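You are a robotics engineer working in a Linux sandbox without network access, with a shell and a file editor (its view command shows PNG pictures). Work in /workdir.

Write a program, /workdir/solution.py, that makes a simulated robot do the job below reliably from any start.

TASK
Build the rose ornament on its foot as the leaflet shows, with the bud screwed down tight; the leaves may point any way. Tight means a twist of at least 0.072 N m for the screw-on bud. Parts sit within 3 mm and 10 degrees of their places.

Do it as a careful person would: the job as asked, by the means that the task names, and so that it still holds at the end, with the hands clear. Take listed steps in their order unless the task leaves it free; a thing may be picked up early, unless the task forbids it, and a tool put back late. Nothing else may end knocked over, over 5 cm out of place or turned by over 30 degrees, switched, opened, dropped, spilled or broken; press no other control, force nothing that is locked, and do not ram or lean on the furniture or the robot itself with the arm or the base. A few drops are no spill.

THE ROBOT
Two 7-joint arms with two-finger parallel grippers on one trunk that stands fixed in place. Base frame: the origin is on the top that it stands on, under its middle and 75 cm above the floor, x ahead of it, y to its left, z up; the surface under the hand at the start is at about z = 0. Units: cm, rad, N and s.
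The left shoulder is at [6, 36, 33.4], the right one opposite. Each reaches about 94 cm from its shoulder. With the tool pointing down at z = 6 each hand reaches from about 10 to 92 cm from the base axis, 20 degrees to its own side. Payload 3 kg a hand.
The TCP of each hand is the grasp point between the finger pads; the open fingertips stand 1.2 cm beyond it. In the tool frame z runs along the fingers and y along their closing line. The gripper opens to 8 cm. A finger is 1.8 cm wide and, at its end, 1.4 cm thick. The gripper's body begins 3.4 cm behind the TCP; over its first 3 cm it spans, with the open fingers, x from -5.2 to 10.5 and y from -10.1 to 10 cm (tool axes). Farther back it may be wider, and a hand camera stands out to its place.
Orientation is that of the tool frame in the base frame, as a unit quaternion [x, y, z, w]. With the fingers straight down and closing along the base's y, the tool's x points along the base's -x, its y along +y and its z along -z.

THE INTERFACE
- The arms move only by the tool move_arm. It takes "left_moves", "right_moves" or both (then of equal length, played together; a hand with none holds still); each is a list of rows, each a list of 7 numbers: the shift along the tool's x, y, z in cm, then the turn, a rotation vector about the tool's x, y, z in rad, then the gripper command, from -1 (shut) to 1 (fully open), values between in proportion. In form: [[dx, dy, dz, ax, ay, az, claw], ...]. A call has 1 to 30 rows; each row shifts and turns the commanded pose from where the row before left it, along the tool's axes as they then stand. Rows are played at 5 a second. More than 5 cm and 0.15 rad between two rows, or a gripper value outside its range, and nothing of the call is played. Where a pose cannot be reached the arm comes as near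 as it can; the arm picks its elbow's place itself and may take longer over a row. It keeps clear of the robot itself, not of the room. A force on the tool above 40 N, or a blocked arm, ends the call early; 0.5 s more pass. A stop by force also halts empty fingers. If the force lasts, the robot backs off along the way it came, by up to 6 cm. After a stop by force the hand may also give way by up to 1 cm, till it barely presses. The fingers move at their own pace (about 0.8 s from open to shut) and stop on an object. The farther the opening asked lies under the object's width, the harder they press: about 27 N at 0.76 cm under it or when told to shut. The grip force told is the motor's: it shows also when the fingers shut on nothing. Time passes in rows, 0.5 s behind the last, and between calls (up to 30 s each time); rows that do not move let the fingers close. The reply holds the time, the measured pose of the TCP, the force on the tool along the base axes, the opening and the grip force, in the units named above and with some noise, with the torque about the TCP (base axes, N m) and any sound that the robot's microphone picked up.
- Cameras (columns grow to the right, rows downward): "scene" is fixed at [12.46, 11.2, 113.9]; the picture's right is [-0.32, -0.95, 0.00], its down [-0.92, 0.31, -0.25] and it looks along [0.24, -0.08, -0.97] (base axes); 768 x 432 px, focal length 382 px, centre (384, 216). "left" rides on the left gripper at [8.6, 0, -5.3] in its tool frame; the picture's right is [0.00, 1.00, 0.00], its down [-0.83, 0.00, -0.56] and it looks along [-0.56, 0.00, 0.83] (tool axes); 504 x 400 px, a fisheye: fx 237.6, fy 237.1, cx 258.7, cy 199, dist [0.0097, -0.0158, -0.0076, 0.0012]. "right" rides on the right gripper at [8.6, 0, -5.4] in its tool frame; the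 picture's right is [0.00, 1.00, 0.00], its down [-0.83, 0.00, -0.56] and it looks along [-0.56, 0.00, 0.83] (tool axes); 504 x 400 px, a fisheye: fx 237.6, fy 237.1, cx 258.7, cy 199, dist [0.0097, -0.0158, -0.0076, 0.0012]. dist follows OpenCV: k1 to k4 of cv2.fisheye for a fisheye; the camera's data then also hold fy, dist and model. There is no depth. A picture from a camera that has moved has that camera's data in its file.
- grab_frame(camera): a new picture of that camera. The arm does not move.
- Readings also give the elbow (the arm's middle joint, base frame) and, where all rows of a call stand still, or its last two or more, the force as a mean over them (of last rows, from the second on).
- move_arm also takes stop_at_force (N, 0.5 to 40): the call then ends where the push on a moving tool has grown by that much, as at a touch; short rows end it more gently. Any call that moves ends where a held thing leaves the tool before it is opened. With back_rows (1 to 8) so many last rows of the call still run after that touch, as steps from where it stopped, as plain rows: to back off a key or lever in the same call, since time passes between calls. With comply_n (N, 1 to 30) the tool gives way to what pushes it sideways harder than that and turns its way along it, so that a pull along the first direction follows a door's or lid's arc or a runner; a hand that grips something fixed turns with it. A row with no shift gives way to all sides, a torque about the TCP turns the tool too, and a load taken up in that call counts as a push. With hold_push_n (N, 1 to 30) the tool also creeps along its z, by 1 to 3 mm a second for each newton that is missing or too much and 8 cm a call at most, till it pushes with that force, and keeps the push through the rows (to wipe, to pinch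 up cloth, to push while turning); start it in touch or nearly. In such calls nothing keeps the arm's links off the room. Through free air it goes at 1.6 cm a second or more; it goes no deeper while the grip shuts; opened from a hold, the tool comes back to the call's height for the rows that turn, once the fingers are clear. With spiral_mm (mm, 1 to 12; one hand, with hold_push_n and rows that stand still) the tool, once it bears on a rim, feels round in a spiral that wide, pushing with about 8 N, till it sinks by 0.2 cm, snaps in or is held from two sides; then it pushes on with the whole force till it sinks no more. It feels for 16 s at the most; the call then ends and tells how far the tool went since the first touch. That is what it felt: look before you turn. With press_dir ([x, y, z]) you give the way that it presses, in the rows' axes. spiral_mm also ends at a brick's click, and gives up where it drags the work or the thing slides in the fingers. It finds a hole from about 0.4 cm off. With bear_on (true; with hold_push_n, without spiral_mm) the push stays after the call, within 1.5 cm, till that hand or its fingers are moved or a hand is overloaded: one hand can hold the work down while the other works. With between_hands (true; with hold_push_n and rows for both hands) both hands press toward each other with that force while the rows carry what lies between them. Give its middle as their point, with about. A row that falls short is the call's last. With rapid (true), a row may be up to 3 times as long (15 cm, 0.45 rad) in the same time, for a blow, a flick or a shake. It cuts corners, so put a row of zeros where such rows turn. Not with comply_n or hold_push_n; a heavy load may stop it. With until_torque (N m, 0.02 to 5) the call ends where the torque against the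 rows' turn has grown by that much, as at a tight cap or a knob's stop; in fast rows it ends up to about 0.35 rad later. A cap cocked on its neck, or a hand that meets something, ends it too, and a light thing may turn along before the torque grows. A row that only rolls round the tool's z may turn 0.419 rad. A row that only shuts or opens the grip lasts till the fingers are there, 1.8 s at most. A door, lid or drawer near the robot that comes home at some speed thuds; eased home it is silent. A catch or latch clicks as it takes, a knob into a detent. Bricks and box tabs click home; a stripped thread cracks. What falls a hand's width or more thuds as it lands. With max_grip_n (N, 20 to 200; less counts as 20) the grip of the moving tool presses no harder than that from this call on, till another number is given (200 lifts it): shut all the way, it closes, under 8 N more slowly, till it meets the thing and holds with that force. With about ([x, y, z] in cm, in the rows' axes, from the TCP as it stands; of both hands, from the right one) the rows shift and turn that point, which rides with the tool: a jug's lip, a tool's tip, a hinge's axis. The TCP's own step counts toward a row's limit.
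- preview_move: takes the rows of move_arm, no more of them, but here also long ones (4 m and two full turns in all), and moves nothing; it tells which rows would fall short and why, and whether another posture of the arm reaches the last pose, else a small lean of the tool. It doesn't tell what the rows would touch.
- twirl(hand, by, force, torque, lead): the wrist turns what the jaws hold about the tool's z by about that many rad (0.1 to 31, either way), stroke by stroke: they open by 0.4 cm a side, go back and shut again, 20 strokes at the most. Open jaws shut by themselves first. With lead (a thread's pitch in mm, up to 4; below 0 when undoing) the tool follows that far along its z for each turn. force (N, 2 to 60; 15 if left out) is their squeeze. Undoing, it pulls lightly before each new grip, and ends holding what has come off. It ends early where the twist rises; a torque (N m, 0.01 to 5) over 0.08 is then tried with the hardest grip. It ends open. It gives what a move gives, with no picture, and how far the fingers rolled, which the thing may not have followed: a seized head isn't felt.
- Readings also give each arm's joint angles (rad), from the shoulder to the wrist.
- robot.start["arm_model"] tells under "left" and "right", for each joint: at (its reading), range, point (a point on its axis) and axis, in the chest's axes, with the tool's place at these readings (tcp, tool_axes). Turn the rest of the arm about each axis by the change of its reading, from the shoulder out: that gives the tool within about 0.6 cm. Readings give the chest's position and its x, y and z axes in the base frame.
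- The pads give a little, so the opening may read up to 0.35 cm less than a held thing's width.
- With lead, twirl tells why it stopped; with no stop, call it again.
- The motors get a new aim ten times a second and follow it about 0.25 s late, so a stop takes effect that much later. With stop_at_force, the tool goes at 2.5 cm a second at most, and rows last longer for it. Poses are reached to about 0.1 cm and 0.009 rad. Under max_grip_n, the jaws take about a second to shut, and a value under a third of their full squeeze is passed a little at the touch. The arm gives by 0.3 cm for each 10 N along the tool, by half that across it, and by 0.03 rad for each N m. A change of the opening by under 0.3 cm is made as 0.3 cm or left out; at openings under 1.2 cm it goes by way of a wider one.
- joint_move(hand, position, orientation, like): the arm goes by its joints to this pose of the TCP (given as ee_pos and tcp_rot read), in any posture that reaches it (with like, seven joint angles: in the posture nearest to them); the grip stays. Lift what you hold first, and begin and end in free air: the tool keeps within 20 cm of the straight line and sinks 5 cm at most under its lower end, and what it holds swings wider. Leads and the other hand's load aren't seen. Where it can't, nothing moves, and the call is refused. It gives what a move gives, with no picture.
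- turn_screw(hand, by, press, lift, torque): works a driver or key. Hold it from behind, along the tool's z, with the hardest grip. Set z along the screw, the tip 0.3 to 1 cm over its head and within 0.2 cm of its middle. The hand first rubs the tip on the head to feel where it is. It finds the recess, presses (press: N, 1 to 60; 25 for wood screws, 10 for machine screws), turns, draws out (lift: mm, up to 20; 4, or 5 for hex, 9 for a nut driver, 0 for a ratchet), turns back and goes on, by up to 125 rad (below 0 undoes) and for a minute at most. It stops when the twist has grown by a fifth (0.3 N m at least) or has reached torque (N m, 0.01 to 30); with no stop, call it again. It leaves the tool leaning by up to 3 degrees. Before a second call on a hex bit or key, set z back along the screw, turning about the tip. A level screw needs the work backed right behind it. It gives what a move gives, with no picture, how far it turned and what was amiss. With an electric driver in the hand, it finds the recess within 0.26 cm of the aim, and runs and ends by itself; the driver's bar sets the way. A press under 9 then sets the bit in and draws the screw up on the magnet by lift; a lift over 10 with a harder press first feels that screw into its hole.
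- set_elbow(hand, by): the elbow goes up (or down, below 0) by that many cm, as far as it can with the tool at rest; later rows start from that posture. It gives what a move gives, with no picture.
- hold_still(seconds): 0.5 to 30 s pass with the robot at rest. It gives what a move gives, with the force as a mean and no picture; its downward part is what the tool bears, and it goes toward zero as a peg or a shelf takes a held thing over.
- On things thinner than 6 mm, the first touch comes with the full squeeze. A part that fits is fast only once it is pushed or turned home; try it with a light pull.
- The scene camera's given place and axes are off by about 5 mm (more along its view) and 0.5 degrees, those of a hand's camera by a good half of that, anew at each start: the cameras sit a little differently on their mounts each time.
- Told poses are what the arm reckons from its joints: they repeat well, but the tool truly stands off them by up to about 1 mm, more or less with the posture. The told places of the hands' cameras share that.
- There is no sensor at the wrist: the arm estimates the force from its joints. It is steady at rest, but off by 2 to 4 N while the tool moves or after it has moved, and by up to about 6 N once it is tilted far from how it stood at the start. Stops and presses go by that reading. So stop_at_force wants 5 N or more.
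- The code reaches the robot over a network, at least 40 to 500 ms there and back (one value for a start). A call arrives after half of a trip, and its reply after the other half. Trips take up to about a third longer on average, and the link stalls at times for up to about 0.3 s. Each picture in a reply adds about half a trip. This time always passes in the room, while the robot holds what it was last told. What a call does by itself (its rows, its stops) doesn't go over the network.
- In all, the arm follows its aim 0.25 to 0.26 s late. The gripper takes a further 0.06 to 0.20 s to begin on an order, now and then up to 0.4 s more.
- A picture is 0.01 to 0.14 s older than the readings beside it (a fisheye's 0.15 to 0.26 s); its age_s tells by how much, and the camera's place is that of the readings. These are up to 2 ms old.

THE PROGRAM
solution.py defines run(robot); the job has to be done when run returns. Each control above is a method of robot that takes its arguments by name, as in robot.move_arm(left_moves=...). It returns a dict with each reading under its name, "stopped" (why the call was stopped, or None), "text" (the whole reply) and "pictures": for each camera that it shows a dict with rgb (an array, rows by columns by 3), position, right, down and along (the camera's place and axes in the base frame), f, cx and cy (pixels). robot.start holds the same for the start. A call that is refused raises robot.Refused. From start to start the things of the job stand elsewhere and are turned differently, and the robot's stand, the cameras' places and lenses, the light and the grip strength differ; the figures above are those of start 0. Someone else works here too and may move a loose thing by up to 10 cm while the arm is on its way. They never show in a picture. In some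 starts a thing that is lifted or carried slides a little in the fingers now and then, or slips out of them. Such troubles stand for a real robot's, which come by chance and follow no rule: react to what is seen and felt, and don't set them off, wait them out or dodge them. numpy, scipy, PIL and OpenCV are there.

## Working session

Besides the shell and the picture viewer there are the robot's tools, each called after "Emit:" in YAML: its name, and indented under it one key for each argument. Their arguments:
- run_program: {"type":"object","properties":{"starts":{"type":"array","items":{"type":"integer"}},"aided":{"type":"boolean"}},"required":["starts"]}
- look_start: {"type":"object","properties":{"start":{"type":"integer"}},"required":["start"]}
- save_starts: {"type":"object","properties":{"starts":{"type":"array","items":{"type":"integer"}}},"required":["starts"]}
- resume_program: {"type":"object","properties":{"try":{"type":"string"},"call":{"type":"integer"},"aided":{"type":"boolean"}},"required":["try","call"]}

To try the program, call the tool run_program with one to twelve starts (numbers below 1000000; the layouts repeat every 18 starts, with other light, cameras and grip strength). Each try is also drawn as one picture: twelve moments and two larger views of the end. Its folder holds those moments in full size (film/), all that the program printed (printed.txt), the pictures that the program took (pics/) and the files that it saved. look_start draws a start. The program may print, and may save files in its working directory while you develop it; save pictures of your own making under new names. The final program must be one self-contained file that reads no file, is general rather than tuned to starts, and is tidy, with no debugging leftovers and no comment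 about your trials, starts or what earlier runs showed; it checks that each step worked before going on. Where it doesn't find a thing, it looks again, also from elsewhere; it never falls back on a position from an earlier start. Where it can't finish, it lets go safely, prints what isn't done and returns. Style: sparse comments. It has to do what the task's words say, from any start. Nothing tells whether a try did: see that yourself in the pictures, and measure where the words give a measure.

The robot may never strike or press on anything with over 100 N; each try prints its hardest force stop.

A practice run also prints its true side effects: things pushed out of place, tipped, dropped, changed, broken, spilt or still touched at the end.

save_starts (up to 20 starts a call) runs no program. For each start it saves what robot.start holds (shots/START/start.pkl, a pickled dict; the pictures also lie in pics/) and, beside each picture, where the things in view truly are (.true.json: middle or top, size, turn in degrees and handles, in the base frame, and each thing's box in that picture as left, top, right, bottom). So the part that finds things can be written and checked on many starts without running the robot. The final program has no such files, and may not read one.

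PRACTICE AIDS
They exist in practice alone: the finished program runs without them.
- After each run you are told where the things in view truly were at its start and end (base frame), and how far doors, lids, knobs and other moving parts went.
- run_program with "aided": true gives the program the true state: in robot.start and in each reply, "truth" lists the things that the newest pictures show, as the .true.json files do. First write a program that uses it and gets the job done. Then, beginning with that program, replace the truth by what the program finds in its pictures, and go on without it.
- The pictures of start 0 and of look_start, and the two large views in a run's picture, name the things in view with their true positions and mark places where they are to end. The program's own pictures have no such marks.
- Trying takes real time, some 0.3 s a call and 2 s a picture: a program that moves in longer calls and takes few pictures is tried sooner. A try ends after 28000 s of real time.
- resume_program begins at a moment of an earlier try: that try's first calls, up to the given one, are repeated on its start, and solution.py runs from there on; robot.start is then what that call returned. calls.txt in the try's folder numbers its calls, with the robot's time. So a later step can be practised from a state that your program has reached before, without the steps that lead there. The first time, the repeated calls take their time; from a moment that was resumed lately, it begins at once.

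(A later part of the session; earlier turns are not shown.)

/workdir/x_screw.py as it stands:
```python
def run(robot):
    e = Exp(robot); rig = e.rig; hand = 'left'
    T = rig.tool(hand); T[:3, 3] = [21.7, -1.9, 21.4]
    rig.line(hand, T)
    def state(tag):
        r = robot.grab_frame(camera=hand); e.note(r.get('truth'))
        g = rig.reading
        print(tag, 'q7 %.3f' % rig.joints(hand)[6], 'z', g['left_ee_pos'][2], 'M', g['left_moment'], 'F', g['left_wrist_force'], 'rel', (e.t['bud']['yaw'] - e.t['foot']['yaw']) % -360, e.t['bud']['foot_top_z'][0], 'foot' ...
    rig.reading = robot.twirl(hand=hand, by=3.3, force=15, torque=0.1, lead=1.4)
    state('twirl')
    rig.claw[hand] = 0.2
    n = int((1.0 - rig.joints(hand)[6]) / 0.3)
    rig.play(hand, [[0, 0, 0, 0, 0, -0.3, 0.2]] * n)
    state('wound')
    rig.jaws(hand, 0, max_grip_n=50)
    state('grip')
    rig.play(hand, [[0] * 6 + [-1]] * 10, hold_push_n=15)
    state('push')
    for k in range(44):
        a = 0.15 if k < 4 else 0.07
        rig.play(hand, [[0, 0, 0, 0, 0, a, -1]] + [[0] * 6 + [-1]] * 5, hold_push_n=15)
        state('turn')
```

View /workdir/m0.png

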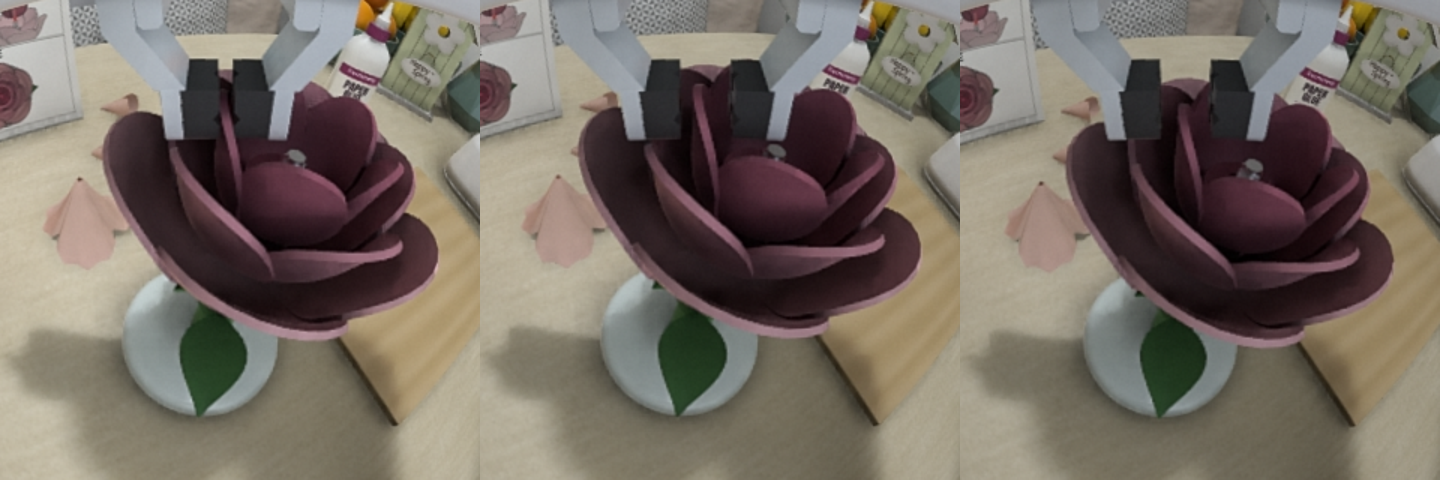

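```bash
cd /workdir && for r in runs/03[1-6]* runs/04[01]*; do echo -n "${r#runs/}: "; grep -a "twirl\|play<tighten" $r/log.txt | python3 -c "
import sys,re
o=[];tot=0
for l in sys.stdin:
    if 'twirl' in l:
        tot+=float(re.search(r'rolled: ([-0-9.]+)',l).group(1))
        if 'rose' in l: o.append('twirl %.1f'%tot); tot=0
    else:
        m=re.search(r'row (\d+)',l); M=re.search(r'M\[(.*?)\]',l).group(1).split(',')[2]
        o.append((m.group(1) if m else '30')+'(%s)'%M.strip())
print(' '.join(o))"; done | grep twirl; grep -n "def \|robot\.\|print" x_screw.py | head -40
```

```text
031_start73: twirl 37.7 14(-0.08) 3(-0.09)
031_start83: twirl 36.9 8(-0.08) 7(-0.06) 3(0.1)
031_start85: twirl 37.5 7(-0.15) 6(-0.01)
031_start87: twirl 37.5 5(-0.06)
031_start89: twirl 37.6 10(-0.1) 3(0.04)
032_start78: twirl 37.8 3(-0.1)
032_start80: twirl 37.3 7(0.21) 3(-0.05)
032_start81: twirl 37.1 6(0.06) 8(0.17) 3(0.0)
032_start84: twirl 37.6 11(0.14) 3(0.06)
032_start86: twirl 36.9 10(0.31) 3(0.16)
032_start88: twirl 37.5 6(-0.13) 6(-0.08) 5(-0.28)
033_start103: twirl 37.5 3(-0.05)
033_start105: twirl 37.6 3(-0.07)
033_start118: twirl 37.4 3(0.03)
033_start136: twirl 37.1 5(-0.03)
033_start91: twirl 37.7 12(-0.1) 3(-0.02)
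035_start0: twirl 37.5 5(-0.06)
036_start36: twirl 37.7 4(-0.03)
040_start109: twirl 37.8 6(-0.24) 3(-0.27)
040_start110: twirl 37.4 6(0.18) 3(0.03)
040_start111: twirl 37.4 13(-0.11) 2(-0.28)
040_start113: twirl 37.4 4(-0.09)
040_start115: twirl 37.7 5(0.1)
040_start94: twirl 37.6 6(0.22)
041_start126: twirl 37.8 3(0.06) twirl 0.0 7(0.11) 2(0.03)
041_start132: twirl 37.6 3(0.08)
041_start135: twirl 37.1 17(0.0) 2(0.02)
041_start138: twirl 37.0 8(-0.04) 3(-0.31)
041_start139: twirl 37.6 3(-0.15)
041_start140: twirl 37.0 6(-0.03) 6(0.06) 3(0.33)
041_start141: twirl 37.1 7(0.0) 2(0.05)
041_start142: twirl 37.8 3(-0.01)
041_start143: twirl 37.5 4(-0.11)
041_start154: twirl 37.1 6(0.13)
1:def run(robot):
5:    def state(tag):
6:        r = robot.grab_frame(camera=hand); e.note(r.get('truth'))
8:        print(tag, 'q7 %.3f' % rig.joints(hand)[6], 'z', g['left_ee_pos'][2], 'M', g['left_moment'], 'F', g['left_wrist_force'], 'rel', (e.t['bud']['yaw'] - e.t['foot']['yaw']) % -360, e.t['bud']['foot_top_z'][0], 'foot', e.t['foot']['yaw'], e.t['foot']['centre'], [l for l in g['text'].split('\n') if not l.startswith(('left', 'right', 'chest', 'clock'))])
9:    rig.reading = robot.twirl(hand=hand, by=3.3, force=15, torque=0.1, lead=1.4)
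```

```bash
cd /workdir && ls && wc -l src/*.py && cat src/k_job.py
```

```text
__pycache__
ba.py
ba1.pkl
ba_init.pkl
ba_init.py
base.py
bound.pkl
buds.pkl
buds2.pkl
build_data.py
close.pkl
data.py
dv.py
e1.py
e2.py
e3.py
e4.py
e40.py
e41.py
e42.py
e43.py
e44.py
e5.py
e6.py
ed.py
k_job_v1.bak
lg.sh
lib.py
lib_old.py
lv.sh
m0.png
m1.png
m2.png
mk.sh
pics
rb.py
runs
shapes0.py
shots
solution.py
src
src_033
start0
t1.py
t10.py
t11.py
t12.py
t13.py
t14.py
t15.py
t16.py
t17.py
t18.py
t19.py
t2.py
t20.py
t21.py
t22.py
t23.py
t24.py
t25.py
t26.py
t27.py
t28.py
t29.py
t3.py
t30.py
t31.py
t32.py
t33.py
t34.py
t35.py
t36.py
t37.py
t38.py
t39.py
t4.py
t40.py
t41.py
t42.py
t43.py
t44.py
t45.py
t46.py
t47.py
t48.py
t49.py
t5.py
t50.py
t51.py
t52.py
t53.py
t54.py
t55.py
t56.py
t57.py
t58.py
t59.py
t6.py
t60.py
t61.py
t62.py
t63.py
t64.py
t65.py
t66.py
t67.py
t68.py
t7.py
t70.py
t71.py
t72.py
t73.py
t74.py
t8.py
t80.py
t81.py
t82.py
t9.py
t_bud0.py
t_close.py
t_col.py
t_end.py
t_find.py
t_fing.py
t_fit0.py
t_kin.py
t_ov.py
t_plan.py
t_rank.py
t_show.py
t_stem0.py
t_sv.py
t_yaw.py
truth.py
truths.txt
viz.py
x_base.py
x_data.py
x_dev.py
x_flip.py
x_hand.py
x_look.py
x_p1.py
x_phys.py
x_phys2.py
x_prev.py
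x_probe.py
x_ref.py
x_res.py
x_rest.py
x_screw.py
x_tol.py
x_wedge.py
   107 src/a_geo.py
   105 src/b_kin.py
   130 src/c_cam.py
   219 src/d_rig.py
   157 src/e_shape.py
   200 src/f_fit.py
    32 src/g_parts.py
   128 src/h_survey.py
   143 src/i_grasp.py
   237 src/j_table.py
   545 src/k_job.py
  2003 total


Pick = namedtuple("Pick", "hand grasp posture lift")
# Where a hand can put back what it holds, and how far it opens to let go.
Hold = namedtuple("Hold", "origin opening")
NEAR, APART, CRAMPED = 3.5, 12, 4
# A bud that lies nearer than this to the stem would be hemmed in by the leaves and petals.
HEMMED = 17.5


class Job:
    """Builds the rose, part by part."""

    def __init__(self, robot):
        self.rig = Rig(robot)
        self.table = Table(self.rig)
        self.way_out = dict.fromkeys(HANDS, ())
        self.held = dict.fromkeys(HANDS)
        self.failed, self.put = [], {}
        self.early_shifts, self.tight = 0, False

    def go(self, hand, *way, **options):
        rig = self.rig
        if not rig.line(hand, *way, **options) and (rig.reading["stopped"] or not rig.line(hand, way[-1], **options)):
            raise Trouble("the %s hand did not get there: %s" % (hand, rig.reading["stopped"] or "it fell short"))

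    def feel(self, hand, goal, step=0.3):
        """Goes gently toward the goal until something is in the way. Returns how much was left to go."""
        left = gap(self.rig.tool(hand), goal)[0]
        for _ in range(4):
            self.rig.line(hand, goal, step=step, stop_at_force=6)
            before, left = left, gap(self.rig.tool(hand), goal)[0]
            if not self.rig.reading["stopped"] or left < 0.15 or before - left < 0.2:
                break
        return left

    def leave(self, hand):
        way, self.way_out[hand] = self.way_out[hand], ()
        if len(way):
            self.go(hand, *way)

    def placings(self, name, G, opening):
        """For each turn on the stem: the part's pose at height zero, and how far down the hand can take it."""
        table = self.table
        yaws = np.arange(5) * FIFTH if SHAPES[name].fold == 5 else np.arange(0, 360, 20) * DEG
        seats = np.array([table.foot @ pose(rot(yaw * Z)) for yaw in yaws])
        if name in WALLS and opening < 2:
            return seats, np.full(len(seats), SEAT[name] + 0.1)
        heights = np.array([19, 18, 16.8]) if name == "bud" else np.append(np.arange(18, SEAT[name] + 0.3, -0.6), SEAT[name] + 0.1)
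        tools = np.array([at_height(seats, z) @ G for z in heights])
        clear = (hand_gap(tools, opening, table.solids(name)) > 0.25) & (hand_bottom(tools, opening) > 2)
        count = np.logical_and.accumulate(clear, 0).sum(0)
        lowest = np.append(np.inf, heights)[count]
        good = lowest <= (heights[-1] if name == "bud" else SHOULDER - 1.2)
        return seats[good], lowest[good]

    def over(self, seats, G):
        """The tool's poses with the part just over the ornament, and a little off from there."""
        above = at_height(seats, self.table.top() + 1.5) @ G
        return above, shifted(backed(above, 4), 2.5 * Z)

    def plan_place(self, hand, name, G, placings):
        """The easiest of the placings: its cost, the posture to begin in, the part's pose and its lowest height."""
        rig, (seats, lowest) = self.rig, placings
        if not len(seats):
            return np.inf, None, None, None
        above, ready = self.over(seats, G)
        down = at_height(seats, lowest) @ G
        q, found = rig.arms[hand].postures(ready)
        passed, good = rig.follow(hand, q, [above, (above + down) / 2, down])
        cost = rig.effort(hand, q) + rig.arms[hand].strain(passed[:, -1]) + 0.05 * (lowest - SEAT[name])
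        cost[~(found & good) | (rig.working_room(hand, passed[:, -1]) < 0.5)] = np.inf
        i = cost.argmin()
        return cost[i], q[i], seats[i], lowest[i]

    def roomy(self, name, T, grasps, around):
        """Those of the grasps of the part at T that the hand has room for, each after its cost."""
        floor, lying = BOARD * (apply(T, SHAPES[name].points)[:, 2].min() > 0.5), abs(T[2, 2]) < 0.7
        for grasp in grasps:
            tool = T @ grasp.tool
            back = max(0, floor + 0.3 - hand_bottom(tool, grasp.opening)) / max(-tool[2, 2], 0.01)
            if tool[2, 2] > -0.45 or back > (0.75 if grasp.width > 1 else 0.3):
                continue
            tool = backed(tool, back)
            cost = crowding([backed(tool, by) for by in (0, NEAR / 2, NEAR)], grasp.opening, *around)
            if np.isfinite(cost):
                cost += grasp.cost + 0.5 * back + self.mistrust(tool) + abs(tool[2, 1]) * (grasp.width > 1) * lying
                yield cost, grasp._replace(tool=inv(T) @ tool)

    def mistrust(self, tool):
        return sum(2 for failed in self.failed if np.all(np.less(gap(failed, tool), (1.5, 0.3))))

    def lifts(self, T):
        """The ways up from a part, as shifts: straight, higher than the ornament, or away from an arm's base."""
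        up, high = (max(2, z - T[2, 3]) * Z for z in (11, self.table.top() + 4))
        if T[2, 3] > 6:
            return [high]
        away = min((T[:3, 3] - arm.shoulder for arm in self.rig.arms.values()), key=np.linalg.norm) * [1, 1, 0]
        asides = [rot(turn * Z) @ unit(away) for turn in (0, 0.9, -0.9) if np.linalg.norm(away) < 28]
        return [up, high] + [up + 9 * aside for aside in asides] + [up + 5 * Z + 4 * aside for aside in asides]

    def reachings(self, T, options, around):
        """Which arm can carry out each option: a cost, a grasp and three poses to pass. The easiest come first."""
        if not options:
            return []
        rig, picks = self.rig, {}
        near, tools, ends = np.swapaxes([way for _, _, way in options], 0, 1)
        for lift, hand in itertools.product(self.lifts(T), HANDS):
            arm, hover = rig.arms[hand], shifted(near, lift)
            q, found = arm.postures(hover)
            passed, good = rig.follow(hand, q, [(hover + near) / 2, near, tools, ends, shifted(ends, lift)])
            room = np.min([rig.working_room(hand, passed[:, k]) for k in (0, 2, 3)], 0)
            effort = rig.effort(hand, q) + arm.strain(passed[:, 2]) + 0.04 * np.linalg.norm(lift)
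            for i in np.flatnonzero(found & good & (room > 0.3) & np.isfinite(effort)):
                (cost, grasp, _), known = options[i], picks.get((hand, i), (np.inf,))
                if cost + effort[i] < known[0]:
                    way = np.array([shifted(P, share * lift) for P in (near[i], ends[i]) for share in (0.3, 0.65, 1)])
                    cost += effort[i] + 0.5 * crowding(way, grasp.opening, *around)
                    picks[hand, i] = min(known, (cost, Pick(hand, grasp, q[i], lift)), key=first)
        return sorted((pick for pick in picks.values() if np.isfinite(pick[0])), key=first)

    def pickings(self, name, T, grasps, most=None):
        """The ways to take the part at T, as (cost, pick); the easiest come first."""
        around = self.table.around(name, T)
        options = [(cost, grasp, [backed(T @ grasp.tool, NEAR), T @ grasp.tool, shifted(T @ grasp.tool, 1.5 * Z)])
                   for cost, grasp in itertools.islice(self.roomy(name, T, grasps, around), most)]
        return self.reachings(T, options, around)

    def fingertips(self, point, around):
        """Poses of the open hand with a fingertip at the point, each after its cost."""
        tools = shifted(touches(), point)
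        for tool in tools[hand_bottom(tools, 8) > BOARD + 0.3]:
            if np.isfinite(cost := crowding([tool], 8, *around)):
                yield cost + self.mistrust(tool), tool

    def plan_drag(self, name, T):
        """A fingertip's place, behind a part that lies or on one that stands; its kind is the shift to where there is room."""
        solids, clutter = around = self.table.around(name, T)
        cloud, middle, lying = apply(T, SHAPES[name].cloud), middle_of(name, T) * [1, 1, 0], abs(T[2, 2]) < 0.7
        others, floor, shifts = cKDTree(np.concatenate(around)[:, :2]), cloud[:, 2].min(), []
        for far, turn in itertools.product((4.5, 9)[:1 + (floor > 0.5)], range(0, 360, 20)):
            by = far * heading(turn * DEG)
            rooms = others.query((middle + np.linspace(0, 1, 8)[:, None] * by)[:, :2])[0]
            if rooms.min() > 1.5 and rooms[-1] > rooms[0] - 0.5:
                cost = min((cost for cost, _ in self.roomy(name, shifted(T, by), plain_grasps(name), around)), default=6)
                shifts.append((cost - 0.3 * rooms[-1] + 0.1 * far + 2 * lying * abs(unit(by) @ T[:3, 2]), by))
        # A fingertip may come twice as deep into the clutter's rim as a grasp.
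        around, options, tips = (solids, clutter[::2]), [], None
        for cost, by in sorted(shifts, key=first)[:6]:
            if lying:
                ahead, aside = ((cloud - middle) @ way for way in (unit(by), np.cross(Z, unit(by))))
                point, spared = middle + (ahead[abs(aside) < 1.2].min() - 0.8) * unit(by) + (max(floor, 0.4) + 0.9) * Z, cloud
            else:
                central = np.linalg.norm(cloud[:, :2] - middle[:2], axis=1) < 1.7
                point, spared = middle + cloud[central, 2].max() * Z, cloud[~central]
            if lying or tips is None:
                tips = list(itertools.islice(self.fingertips(point, (np.concatenate([solids, spared]), around[1])), 150))
            for room, tool in tips:
                way = np.array([shifted(tool, 3 * Z), tool, shifted(tool, by / 2), shifted(tool, by)])
                if np.isfinite(total := cost + room + crowding(way, 8, *around) + crowding(way[:1], 8, cloud, cloud[:0])):
                    options.append((total, Grasp(by, inv(T) @ tool, 8, 8, 0), way[[0, 1, 3]]))
        picks = self.reachings(T, options, around)
        if not picks:
            raise Trouble("there is no way to get at the %s" % name)
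        return picks[0][1]

    def plan_pick(self, name, T):
        """The easiest grasp with which the part can also be put on the stem, after its cost."""
        nominal = {grasp.kind: grasp for grasp in GRASPS[name]}
        placings, costs, best = {}, {}, (np.inf, None)
        picks = self.pickings(name, T, plain_grasps(name))
        for cost, pick in picks:
            if cost >= min(best[0], picks[0][0] + CRAMPED):
                break
            grasp = nominal[pick.grasp.kind]
            if grasp.kind not in placings:
                placings[grasp.kind] = self.placings(name, grasp.tool, grasp.opening)
            key = pick.hand, grasp.kind
            if key not in costs:
                costs[key] = self.plan_place(pick.hand, name, grasp.tool, placings[grasp.kind])[0]
            if cost + costs[key] < best[0]:
                best = cost + costs[key], pick
        return best

    def plan_shift(self, name, T):
        """A grasp, and the posture and pose in which it lays the part down where it is easy to take."""
        rig, table, shape = self.rig, self.table, SHAPES[name]
        picks = self.pickings(name, T, plain_grasps(name))
        if shape.fold == 0 and (not picks or picks[0][0] > CRAMPED):
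            picks += self.pickings(name, T, sweeps(name, T), 80)
        if not picks:
            return ()
        attitudes = [levelled(shape, T, 0)] + [np.eye(4)] * int(name != "bud" and T[2, 2] < 0.7)
        rests, worth = [], []
        for (cost, place), U, yaw in itertools.product(table.free_places(name), attitudes, range(0, 360, 45)):
            rests.append(pose(rot(yaw * DEG * Z), place) @ shifted(U, middle_of(name, U) * [-1, -1, 0]))
            worth.append(cost + self.plan_pick(name, rests[-1])[0])
        # A pose from which the part can't be put on is worth as much as it shortens the way to one from which it can.
        worth = [min(cost + (U is not V) * (5 + 3 * gap(U, V)[1]) for cost, V in zip(worth, rests)) for U in rests]
        points, best = np.concatenate([table.solids(name), table.clutter]), (np.inf,)
        for cost, pick in sorted(picks, key=first)[:24]:
            if cost + min(worth, default=np.inf) >= best[0]:
                break
            tools, opening = np.array(rests) @ inv(pick.grasp.sweep) @ pick.grasp.tool, pick.grasp.opening
            fall = np.maximum(0, 0.15 - hand_bottom(tools, opening))
            q, found = rig.arms[pick.hand].postures(at_height(tools, 15))
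            passed, good = rig.follow(pick.hand, q, [at_height(tools, 9), tools])
            good &= found & (fall < 0.6) & (hand_gap(tools, opening, points) > 1)
            good &= rig.working_room(pick.hand, passed[:, -1]) > 0.3
            total = np.where(good, cost + np.array(worth) + 3 * fall + rig.effort(pick.hand, q), np.inf)
            i = total.argmin()
            best = min(best, (total[i], pick, q[i], shifted(rests[i], fall[i] * Z)), key=first)
        return best[1:]

    def plan_handover(self, name, giver, G):
        """The giving arm's posture and the other hand's pick, for a meeting over a free part of the table."""
        rig, table, taker, rng = self.rig, self.table, other(giver), np.random.default_rng(0)
        points = apply(G, hand_points(rig.opening(giver) + 1.5))
        rooms = [hand_gap(np.array([grasp.tool, backed(grasp.tool, NEAR)]), grasp.opening, points).min() for grasp in GRASPS[name]]
        grasps = [(grasp.cost + 1 / room, grasp) for room, grasp in zip(rooms, GRASPS[name]) if room > 0.6]
        meetings = np.tile(np.eye(4), (12000, 1, 1))
        meetings[:, :3, :3] = Rotation.from_quat(rng.normal(size=(12000, 4))).as_matrix()
        meetings[:, :3, 3] = rng.uniform((32, -36, 16), (56, 36, 36), (12000, 3))
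        free = cKDTree([place[:2] for _, place in table.free_places(name)] + [self.held[giver].origin[:2, 3]])
        risks = 0.05 * meetings[:, 2, 3] + 0.15 * free.query(meetings[:, :2, 3])[0]
< truncated lines 393-404 >
...iver].postures(meetings[tried] @ G), rig.arms[taker].postures(backed(tools, APART))
            passed, good = rig.follow(taker, q, [backed(tools, APART / 2), tools])
            good &= given & found & (rig.clearance(taker, q, giving) > 0) & (rig.working_room(taker, passed[:, -1]) > 1)
            cost += self.plan_place(taker, name, grasp.tool, self.placings(name, grasp.tool, grasp.opening))[0]
            total = np.where(good, cost + risks[tried] + rig.effort(giver, giving) + rig.effort(taker, q), np.inf)
            i = total.argmin()
            best = min(best, (total[i], giving[i], Pick(taker, grasp, q[i], None)), key=first)
        if not np.isfinite(best[0]):
            raise Trouble("the %s can't be passed to the other hand" % name)
        return best[1:]

    def grip(self, name, T, pick, either_way=False):
        """Closes the fingers on the part. Returns the tool's pose in the part's axes."""
        rig, hand, grasp, cloud = self.rig, pick.hand, pick.grasp, SHAPES[name].cloud
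        rig.travel(hand, pick.posture)
        rig.jaws(hand, grasp.opening)
        self.way_out[hand] = [rig.tool(hand)]
        if self.feel(hand, backed(T @ grasp.tool, NEAR), 0.5) > 0.5:
            self.failed.append(T @ grasp.tool)
            raise Trouble("something is in the way to the %s" % name)
        T = self.table.confirm(name, T, rig.look(hand), either_way)
        goal = T @ grasp.tool
        self.failed.append(goal)
        self.way_out[hand] = [backed(goal, NEAR), *self.way_out[hand]]
        self.go(hand, backed(goal, NEAR - 0.5))
        if self.feel(hand, goal) > 0.7:
            raise Trouble("the fingers can't get round the %s" % name)
        self.held[hand] = Hold(rig.tool(hand), grasp.opening)
        if abs(rig.jaws(hand, 0, max_grip_n=20) - grasp.width) > 0.6 or rig.reading["stopped"]:
            raise Trouble("the fingers missed the %s" % name)
        G = inv(T @ grasp.sweep) @ rig.tool(hand)
        rig.load[hand] = apply(inv(G), cloud[::1 + len(cloud) // 60])
        return G

    def take(self, name, T, pick, either_way=False):
        """Grips the part and lifts it. Returns the tool's pose in the part's axes."""
        rig, table, hand = self.rig, self.table, pick.hand
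        rig.use(hand)
        G, tool = self.grip(name, T, pick, either_way), rig.tool(hand)
        del table.loose[name]
        table.refresh()
        away = table.from_stem(name, T)
        far = np.linalg.norm(away)
        lifted = shifted(tool, 1.5 * Z + max(0, 7.5 + SHAPES[name].radius - far) * (far > 3) * unit(away))
        self.way_out[hand] = [shifted(lifted, pick.lift)]
        self.go(hand, shifted(tool, 1.5 * Z), lifted, step=0.5)
        self.go(hand, self.way_out[hand].pop(), step=2)
        self.failed.pop()
        return self.in_hand(hand, name, G, rig.look(hand))

    def hand_over(self, name, giver, G):
        """Passes a part that is held by its underside to the other hand. Returns that hand's pick and how it holds it."""
        rig = self.rig
        q, pick = self.plan_handover(name, giver, G)
        rig.travel(giver, q)
        G = self.in_hand(giver, name, G, rig.look(giver))
        G = self.grip(name, rig.tool(giver) @ inv(G), pick)
        origin = pose(frame(-Z, Y), self.held[giver].origin[:3, 3])
        origin[2, 3] -= apply(origin, rig.load[pick.hand])[:, 2].min()
        self.held[pick.hand] = Hold(origin, pick.grasp.opening)
        self.way_out = {giver: [backed(rig.tool(giver), APART)], pick.hand: ()}
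        self.let_go(giver)
        self.leave(giver)
        rig.use(pick.hand)
        return pick, self.in_hand(pick.hand, name, G, rig.look(pick.hand))

    def in_hand(self, hand, name, G, view):
        """How the part now sits in the hand."""
        score, T = between_fingers(SHAPES[name], view.tool @ inv(G), view)
        if score < 0.55:
            raise Trouble("the %s does not sit in the hand as it should" % name)
        return inv(T) @ view.tool

    def let_go(self, hand, opening=None):
        self.rig.jaws(hand, opening or self.held[hand].opening)
        self.held[hand] = self.rig.load[hand] = None

    def set_down(self, hand, goal):
        """Lowers what is held to where the tool's goal has it rest, lets go and draws back."""
        self.way_out[hand] = [self.rig.tool(hand)]
        self.go(hand, shifted(goal, 2.5 * Z), step=1.5)
        self.feel(hand, goal)
        tool = self.rig.tool(hand)
        self.way_out[hand] = [backed(tool, NEAR), at_height(backed(tool, NEAR), 16)]
        self.let_go(hand)
        self.leave(hand)
        return tool

    def drag(self, name, T):
        """Draws or pushes a part that can't be gripped out of its corner, with a fingertip."""
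        rig, (hand, touch, posture, lift) = self.rig, self.plan_drag(name, T)
        tool, by, standing = T @ touch.tool, touch.kind, abs(T[2, 2]) > 0.7
        self.failed.append(tool)
        rig.use(hand)
        rig.travel(hand, posture)
        rig.jaws(hand, 8)
        self.way_out[hand] = [shifted(tool, 3 * Z), rig.tool(hand)]
        if self.feel(hand, shifted(tool, 3 * Z), 0.5) > 0.5 or self.feel(hand, shifted(tool, -0.8 * standing * Z), 0.2) > 1.5:
            raise Trouble("the fingertip does not get to the %s" % name)
        tool = rig.tool(hand)
        rig.line(hand, shifted(tool, by), step=0.4, stop_at_force=15)
        self.way_out[hand] = [shifted(rig.tool(hand), 3 * Z), shifted(rig.tool(hand), lift)]
        self.table.loose[name] = [(0, shifted(T, (rig.tool(hand) - tool)[:3, 3] * [1, 1, 0]))]
        self.table.refresh()
        self.leave(hand)

    def shift(self, name, T):
        """Lays the part down elsewhere."""
        if not (plan := self.plan_shift(name, T)):
            return self.drag(name, T)
        pick, q, rest = plan
        G = self.take(name, T, pick, either_way=True)
        self.rig.travel(pick.hand, q)
        G = self.in_hand(pick.hand, name, G, self.rig.look(pick.hand))
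        self.table.loose[name] = [(0, self.set_down(pick.hand, rest @ G) @ inv(G))]
        self.table.refresh()

    def put_on(self, name, pick, G):
        """Threads the held part on the stem and lets it go."""
        rig, table, hand = self.rig, self.table, pick.hand
        cost, q, seat, lowest = self.plan_place(hand, name, G, self.placings(name, G, pick.grasp.opening))
        if not np.isfinite(cost):
            raise Trouble("the %s can't be put on as it is held" % name)
        turn = inv(table.foot) @ seat
        rig.travel(hand, q)
        view = rig.look(hand)
        G = self.in_hand(hand, name, G, view)
        table.track_foot(view, [(SHAPES[name], view.tool @ inv(G))])
        above, ready = self.over(table.foot @ turn, G)
        self.way_out[hand] = [above, ready]
        self.go(hand, above, step=1.5)
        self.put[name] = at_height(turn, SEAT[name])
        self.thread(hand, name, turn, G, lowest)
        out = backed(rig.tool(hand), 4.0 * (pick.grasp.width < 1))
        self.way_out[hand] = [out, at_height(out, max(ready[2, 3], table.top() + 10))]
        self.let_go(hand, 1.4 if name in WALLS else None)
        self.leave(hand)

    def thread(self, hand, name, turn, G, lowest):
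        """Lowers the part on the stem, feeling for the stem's end and then for its flats."""
        rig, table = self.rig, self.table
        at_top = [pose(None, aside) for aside in (spiral(0.1, 30) if name == "bud" else spiral(0.2, 12))]
        at_shoulder = [pose(None, aside) for aside in spiral(0.055, 36)]
        if SHAPES[name].fold == 5:
            at_shoulder = [pose(None, aside) for aside in spiral(0.1, 20)]
            at_shoulder[8:8] = [pose(rot(sign * angle * DEG * Z)) for angle in (7, 14, 21, 28, 35) for sign in (1, -1)]
        through = STEM_TOP - 0.25 if name == "bud" else max(lowest + 0.25, SHOULDER - 0.8)
        foot = centre = table.foot
        start, deepest = STEM_TOP + 0.4, (np.inf, foot)
        while True:
            self.go(hand, at_height(foot @ turn, start) @ G, step=0.5)
            self.feel(hand, at_height(foot @ turn, lowest) @ G, 0.25)
            reached = (rig.tool(hand) @ inv(G))[2, 3]
            if reached < through:
                table.foot = foot
                return
            on_top = reached > STEM_TOP - 0.25
            if not on_top and start > STEM_TOP:
                centre, start = foot, SHOULDER + 0.9
            deepest = min(deepest, (reached, pose(centre[:3, :3], foot[:3, 3])), key=first)
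            tries = at_top if on_top else at_shoulder
            if not tries:
                raise Trouble("the %s does not go on the stem" % name)
            change = tries.pop(0)
            foot = (centre if change[:3, 3].any() else deepest[1]) @ change
            self.go(hand, at_height(rig.tool(hand) @ inv(G), max(start, reached + 0.3)) @ G, step=0.5)
            G = self.in_hand(hand, name, G, rig.look(hand))

    def add(self, name):
        table = self.table
        if name in self.put:
            elsewhere = dict(table.loose)
            if table.on_stem(name, table.foot @ self.put[name]):
                return
            table.loose = elsewhere | table.loose
        T = table.inspect(name)
        pick = self.plan_pick(name, T)[1]
        if pick:
            G = self.take(name, T, pick)
        elif T[2, 2] < -0.5 and (picks := self.pickings(name, T, plain_grasps(name))):
            pick = picks[0][1]
            pick, G = self.hand_over(name, pick.hand, self.take(name, T, pick))
        else:
            return table.survey() if table.surveyed != set(table.loose) else self.shift(name, T)
        self.put_on(name, pick, G)
        if not table.on_stem(name, table.foot @ self.put[name]):
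            raise Trouble("the %s is not in its place" % name)

    def screw(self):
        """Screws the bud down from above, then tightens it while pressing the foot to the table."""
        rig, table = self.rig, self.table
        grip = table.on_axis(table.built["bud"][2, 3] + 5.0)
        tools = np.array([pose(rot(yaw * DEG * Z) @ DOWN, grip) for yaw in range(0, 360, 20)])
        options = []
        for hand in HANDS:
            q, found = rig.arms[hand].postures(backed(tools, 6))
            middle = (rig.arms[hand].low[6] + rig.arms[hand].high[6]) / 2
            cost = np.where(found, rig.effort(hand, q) + 0.5 * (q[:, 6] - middle) ** 2, np.inf)
            options += [(c, hand, posture, tool) for c, posture, tool in zip(cost, q, tools)]
        cost, hand, q, tool = min(options, key=first)
        if not np.isfinite(cost):
            raise Trouble("no hand gets over the bud")
        rig.use(hand)
        rig.travel(hand, q)
        rig.jaws(hand, 5)
        table.track_foot(rig.look(hand))
        tool[:2, 3] = table.foot[:2, 3]
        self.go(hand, backed(tool, 4))
        self.way_out[hand] = [backed(tool, 8)]
        if self.feel(hand, tool) > 0.4:
            raise Trouble("the fingers can't get round the bud")
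        for _ in range(7):
            rig.reading = rig.robot.twirl(hand=hand, by=14, force=15, torque=0.06, lead=1.4)
            if rig.reading["stopped"]:
                break
        self.way_out[hand] = [backed(rig.tool(hand), 8)]
        rig.jaws(hand, 4.8)
        rig.roll(hand, q[6])
        tool = pose(frame(-Z, rig.tool(hand)[:3, 1]), table.on_axis(SEAT["bud"] + 5.1))
        self.way_out[hand] = [backed(tool, 8)]
        tight = self.tighten(hand, tool)
        self.leave(hand)
        del table.built["bud"]
        if not (table.on_stem("bud", table.foot @ self.put["bud"]) and table.built["bud"][2, 3] < SEAT["bud"] + 0.25 and tight):
            raise Trouble("the bud is not screwed down")
        self.tight = True

    def tighten(self, hand, tool):
        """True once a fresh grip meets the full twist as soon as it turns."""
        rig, tight = self.rig, False
        for _ in range(12):
            self.go(hand, tool, step=1.0)
            if abs(rig.jaws(hand, 0, max_grip_n=45) - 3.0) < 0.5:
                rig.play(hand, [[0] * 6 + [-1]] * 8, hold_push_n=12)
                rig.play(hand, [[0, 0, 0, 0, 0, 0.04, -1]] * 30, hold_push_n=12, until_torque=0.2)
                tight = "torque" in (rig.reading["stopped"] or "") and gap(rig.tool(hand), tool)[1] < 0.18
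            rig.jaws(hand, 4.8)
            if tight:
                break
        return tight

    def recover(self):
        """Puts back what is held and takes the hands out of the work."""
        rig = self.rig
        for hand in HANDS:
            if self.held[hand] and (rig.opening(hand) < 0.12 or rig.load[hand] is None):
                self.let_go(hand)
            self.leave(hand)
        for hand, hold in self.held.items():
            if hold:
                rig.use(hand)
                hover = at_height(hold.origin, max(16, hold.origin[2, 3] + 9))
                if max(gap(at_height(rig.tool(hand), hover[2, 3]), hover)) > 0.5:
                    rig.travel(hand, rig.arms[hand].postures([hover])[0][0])
                self.set_down(hand, hold.origin)

    def step(self, name):
        """The next thing to do, with the named part next in turn."""
        bud = self.table.loose.get("bud")
        hemmed = bud and np.linalg.norm(self.table.from_stem("bud", bud[0][1])) < HEMMED
        if name is None:
            self.screw()
        elif name != "bud" and hemmed and self.early_shifts < 3:
            self.early_shifts += 1
            self.shift("bud", self.table.inspect("bud"))
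        else:
            self.add(name)

    def run(self):
        rig, table = self.rig, self.table
        for hand in HANDS:
            rig.line(hand, at_height(rig.tool(hand), 42))
        steps, known = Counter(), False
        while not self.tight:
            name = next((name for name in SEAT if name not in table.built), None)
            steps[name] += 1
            if steps[name] > 10:
                return self.give_up()
            try:
                if not known:
                    self.recover()
                    table.survey()
                    known = True
                self.step(name)
            except (Trouble, rig.robot.Refused) as trouble:
                print("Trouble:", trouble)
                known = False
        self.withdraw()
        print("The rose is built and its bud is tight.")

    def withdraw(self):
        for hand in HANDS:
            with suppress(Trouble):
                self.rig.use(hand)

    def give_up(self):
        with suppress(Trouble):
            self.recover()
        for hand in filter(self.held.get, HANDS):
            self.feel(hand, at_height(self.rig.tool(hand), 1.5), 0.5)
            self.let_go(hand)
            self.rig.line(hand, shifted(self.rig.tool(hand), 12 * Z))
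        self.withdraw()
        missing = [name for name in SEAT if name not in self.table.built]
        print("Not done: " + "".join("the %s is not on the stem, " % name for name in missing) + "the bud is not tight.")


def run(robot):
    Job(robot).run()
```

```bash
cd /workdir && cat src/j_table.py
```

```text
# Where the left camera surveys from and what it looks at; the right one mirrors that.
LOOKOUTS = np.array([[[40, 8, 40], [36, 16, 0]], [[28, 14, 42], [32, 24, 0]], [[42, 40, 40], [36, 32, 0]],
                     [[32, 56, 44], [32, 48, 0]]], float)


class Table:
    """What is known of the table, and the ways of looking at it."""

    def __init__(self, rig):
        self.rig = rig
        self.foot, self.built, self.loose, self.refuted = None, {}, {}, []
        self.clutter = lattice((14, 80), (-78, 78), (22, 23), 2).reshape(-1, 3)
        self.uneven, self.surveys, self.surveyed, self.bud_axis = None, 0, set(), np.zeros(3)
        self.refresh()

    def ornament(self):
        if self.foot is None:
            return []
        parts = [(SHAPES[name], self.foot @ offset) for name, offset in self.built.items()]
        return [(SHAPES["foot"], self.foot), (SHAPES["stem"], self.foot)] + parts

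    def bodies(self, without=None):
        return self.ornament() + [(SHAPES[name], ways[0][1]) for name, ways in self.loose.items() if name != without]

    def points(self, without=None):
        return np.concatenate([np.zeros((0, 3))] + [apply(T, shape.cloud) for shape, T in self.bodies(without)])

    def solids(self, without):
        """Points on the other parts, and on the bounds within which the robot lets no hand come."""
        bound = (PEDESTAL - 0.1) * np.array([heading(a) for a in np.arange(-1.6, 1.6, 0.08)]) + np.arange(1, 24)[:, None, None] * Z
        bounds = [bound.reshape(-1, 3) + arm.shoulder * [1, 1, 0] for arm in self.rig.arms.values()]
        return np.concatenate([self.points(without)[::2], *bounds])

    def around(self, name, T):
        """The solids and the clutter near a part."""
        return [points[np.linalg.norm(points - T[:3, 3], axis=1) < 42] for points in (self.solids(name), self.clutter)]

    def refresh(self):
        self.rig.obstacles = cKDTree(np.concatenate([self.clutter, self.points()]))

    def on_axis(self, z):
        return self.foot[:3, 3] * [1, 1, 0] + z * Z

    def top(self):
        return max(apply(T, shape.points)[:, 2].max() for shape, T in self.ornament())

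    def from_stem(self, name, T):
        return (middle_of(name, T) - self.foot[:3, 3]) * [1, 1, 0]

    def free_places(self, without):
        """A few places on the table with room round them, well away from the foot, each after its cost."""
        places = lattice((32, 56), (-44, 45), (0, 1), 2).reshape(-1, 3)
        room = cKDTree(np.concatenate([self.clutter, self.points(without)])[:, :2]).query(places[:, :2])[0]
        plain = cKDTree(self.uneven[:, :2]).query(places[:, :2])[0]
        worth = np.minimum(room, 14) + 2 * np.minimum(plain, 6) - 0.1 * np.abs(places[:, 0] - 42)
        cramped = (room < SHAPES[without].radius + 1.5) | (plain < 3.5)
        worth[cramped | (np.linalg.norm(places - self.on_axis(0), axis=1) < 22)] = 0
        chosen = []
        while worth.max() > 0 and len(chosen) < 3:
            place = places[worth.argmax()]
            chosen.append((0.25 * (26 - worth.max()), place))
            worth[np.linalg.norm(places - place, axis=1) < 12] = 0
        return chosen

    def survey(self):
        """Looks over the whole table with both hands, from a little elsewhere each time."""
        rig, views = self.rig, []
        wander = 6 * heading(2.4 * self.surveys) * (self.surveys > 0)
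        for hand in HANDS:
            rig.use(hand)
            rig.jaws(hand, 8)
            own = []
            for eye, target in (LOOKOUTS + wander) * [1, rig.arms[hand].side, 1]:
                q, found = rig.arms[hand].postures([rig.aim(hand, target, eye, X)])
                if found[0] and rig.clearance(hand, q)[0] > 0 and rig.reach(hand, q[0]):
                    own.append(rig.look(hand))
            if rig.table_tint[hand] is None:
                own.append(rig.view(hand, rig.robot.start))
                rig.calibrate(hand, own)
            views += own
        self.surveys += 1
        survey = Survey(views)
        self.find_foot(survey)
        wanted = [name for name in SEAT if name not in self.built]
        self.loose = survey.find(wanted, self.ornament(), self.refuted)
        self.surveyed = set(self.loose)
        clutter = survey.clutter(self.points()[::3])
        bases = np.array([arm.shoulder[:2] for arm in rig.arms.values()])
        self.clutter = clutter[np.linalg.norm(clutter[:, None, :2] - bases, axis=-1).min(1) > 11]
        self.uneven = survey.uneven()
        self.refresh()
        self.measure_foot()

    def fit_ornament(self, T, views, reaches, spread=SLIDING, hiding=()):
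        riders = [(SHAPES[name], offset) for name, offset in self.built.items() if name != "leaf collar"]
        if "leaf collar" in self.built:
            hiding = [*hiding, (SHAPES["leaf collar"], T @ self.built["leaf collar"])]
        return fit(SHAPES["foot"], T, views, reaches, spread, hiding, [(SHAPES["stem"], np.eye(4))] + riders)

    def find_foot(self, survey):
        starts = [pose(None, T[:3, 3] * [1, 1, 0]) for _, _, T in survey.guesses("foot")]
        if self.foot is not None:
            starts = [self.foot] + [pose(self.foot[:3, :3], T[:3, 3]) for T in starts]
        fits = [self.fit_ornament(T, survey.nearest_views(T[:3, 3]), (5, 3, 2)) for T in starts]
        T, score = max(fits, key=itemgetter(1), default=(None, 0))
        if score < 0.45:
            raise Trouble("the foot is not to be seen")
        self.foot = T

    def measure_foot(self):
        """The stem's place and turn, from three sides."""
        views = []
        for _ in range(3):
            views.append(self.glance(self.on_axis(15.5), (15, 19, 24), (32, 45), apart=views))
        T, score = self.fit_ornament(self.foot, views, (10, 6, 3, 2))
        if "sepal star" in self.built:
            starts = [T @ pose(rot(yaw * Z)) for yaw in np.arange(-3, 3) * FIFTH / 6]
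            T, score = max((self.fit_ornament(U, views, (6, 3, 2), FLAT) for U in starts), key=itemgetter(1))
        else:
            bare = SEAT[next(name for name in SEAT if name not in self.built)] + 1.5
            turn = wrap(stem_yaw(views, T[:3, 3] * [1, 1, 0], max(bare, 7)) - yaw_of(T), FIFTH)
            T, score = self.fit_ornament(T @ pose(rot(turn * Z)), views, (3, 2, 2))
        if score < 0.38:
            raise Trouble("the foot is not where it was seen")
        self.foot = pose(rot(yaw_of(T) * Z), T[:3, 3] * [1, 1, 0])
        self.refresh()

    def foot_shift(self, view, hiding=()):
        """How far the view shows the ornament off its place, or None if it is not about there."""
        T, score = self.fit_ornament(self.foot, [view], (7, 4, 3, 2), hiding=hiding)
        shift = (T[:3, 3] - self.foot[:3, 3]) * [1, 1, 0]
        return shift if score > 0.45 and np.linalg.norm(shift) < 0.8 else None

    def track_foot(self, view, hiding=()):
        shift = self.foot_shift(view, hiding)
        if shift is None:
            raise Trouble("the foot has been moved")
        self.foot = shifted(self.foot, shift * np.interp(np.linalg.norm(shift), (0.35, 0.55), (0.3, 0.8)))

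    def lookout(self, target, distances, elevations, apart, bearing):
        """The best place for a camera: its cost, the hand and the posture."""
        rig = self.rig
        ways = list(itertools.product(distances, elevations, np.arange(0, 360, 20) * DEG, (1, -1)))
        eyes = np.array([target + d * (math.cos(e * DEG) * heading(a) + math.sin(e * DEG) * Z) for d, e, a, _ in ways])
        far, _, side, upright = np.array(ways).T
        cost = 0.12 * (far - far.min()) + 0.5 * (upright < 0)
        cost += 0.15 * np.maximum(0, self.top() + 5 - eyes[:, 2]) * (np.linalg.norm(eyes - self.on_axis(18), axis=1) < 25)
        for view in apart:
            taken = math.atan2(*(view.eye - target)[1::-1])
            cost += 3 * np.maximum(0, 1.5 - np.abs(wrap(side - taken)))
        if bearing is not None:
            cost += 3 * wrap(side - bearing) ** 2
        sight = target + unit(eyes - target)[:, None] * np.arange(7, 15)[:, None]
        cost += 4 * (rig.obstacles.query(sight, distance_upper_bound=3)[0].min(1) < 1.5)
        options = []
        for hand in HANDS:
            q, found = rig.arms[hand].postures([rig.aim(hand, target, eye, up * Z) for eye, up in zip(eyes, upright)])
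            total = np.where(found, cost + rig.effort(hand, q, 1.2) + 0.4 * rig.resting(hand), np.inf)
            options.append((total.min(), hand, q[total.argmin()]))
        return min(options, key=first)

    def glance(self, target, distances, elevations, apart=(), bearing=None):
        """A close view of the target: from another side than the given views, or from near the given bearing."""
        for ways in [(distances, elevations)] * 2 + [((20, 26, 34), (35, 50, 65, 80))] * 3:
            cost, hand, q = self.lookout(target, *ways, apart, bearing)
            if np.isfinite(cost):
                self.rig.use(hand)
                if self.rig.reach(hand, q):
                    return self.rig.look(hand)
        raise Trouble("there is no place to look from")

    def inspect(self, name):
        """A loose part's pose, from two close views. A round one that lies has its x pointing up."""
        for _ in range(2):
            if name not in self.loose:
                self.survey()
        if name not in self.loose:
            raise Trouble("the %s is not to be seen" % name)
        T = self.loose[name][0][1]
        target, views = middle_of(name, T), []
        self.refuted.append((name, target))
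        for end in (1, -1):
            if name == "bud" and abs(T[2, 2]) < 0.7:
                views.append(self.glance(target, (19, 23, 27), (38, 48), bearing=math.atan2(end * T[1, 2], end * T[0, 2])))
            else:
                views.append(self.glance(target, (18, 23), (52, 68), apart=views))
        hiding = self.bodies(without=name)
        fits = [(odd, *best_rest(name, T, views, (10, 6, 3, 2, 2), hiding)) for odd, T in self.loose[name]]
        _, score, T = max(fits, key=lambda entry: entry[1] - entry[0] / 2)
        if score < 0.6:
            del self.loose[name]
            raise Trouble("the %s is not where it was seen" % name)
        self.refuted.pop()
        if name == "bud" and right_way(T, views) + 0.03 * T[:3, 2] @ self.bud_axis < 0:
            T = fit(SHAPES[name], end_for_end(T), views, (5, 3, 2, 2), RESTING, hiding)[0]
        if SHAPES[name].fold == 0 and abs(T[2, 2]) < 0.7:
            T = pose(frame(T[:3, 2], np.cross(T[:3, 2], Z)), T[:3, 3])
        self.loose[name] = [(0, T)]
        self.refresh()
        return T

    def confirm(self, name, T, view, either_way):
        """A part's pose, from the view of the hand that is about to take it."""
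        hiding = self.bodies(without=name)
        U, score = fit(SHAPES[name], T, [view], (8, 5, 3, 2, 2), RESTING, hiding)
        if score < 0.5 or gap(T, U)[0] > 0.7:
            raise Trouble("the %s has been moved" % name)
        if name == "bud":
            self.bud_axis = -U[:3, 2] * (not either_way and right_way(U, [view]) < 0)
            if self.bud_axis.any():
                raise Trouble("the bud lies the other way round")
        return U

    def on_stem(self, name, T):
        """Looks for a part that was let go on the stem at T. It counts as built if it is down, else as loose."""
        shape, offset, views = SHAPES[name], inv(self.foot) @ T, []
        yaws = (0, -20, 20, -45, 45, 90) if name == "leaf collar" else (0,)
        seats = (SEAT[name], STUD) if name == "bud" else (SEAT[name],)
        self.loose[name] = [(0, T)]
        self.refresh()
        for heights in (seats, seats, np.arange(SEAT[name], STEM_TOP + 0.5, 0.7)):
            views.append(self.glance(middle_of(name, T), (20, 24, 28), (30, 42), apart=views))
            if (shift := self.foot_shift(views[-1], [(shape, T)])) is not None:
                views[-1].T = shifted(views[-1].T, -shift)
            starts = [at_height(self.foot @ offset @ pose(rot(yaw * DEG * Z)), z) for yaw in yaws for z in heights]
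            U, score = max((fit(shape, start, views, (8, 5, 3, 2, 2), THREADED, self.ornament()) for start in starts),
                           key=itemgetter(1))
            if score > 0.6 and seats[0] - 0.25 < U[2, 3] < seats[-1] + 0.25:
                self.built[name] = at_height(inv(self.foot) @ U, np.clip(U[2, 3], seats[0], seats[-1]))
                break
        self.loose[name] = [(0, U)]
        if name in self.built or score < 0.6:
            del self.loose[name]
        self.refresh()
        return name in self.built
```

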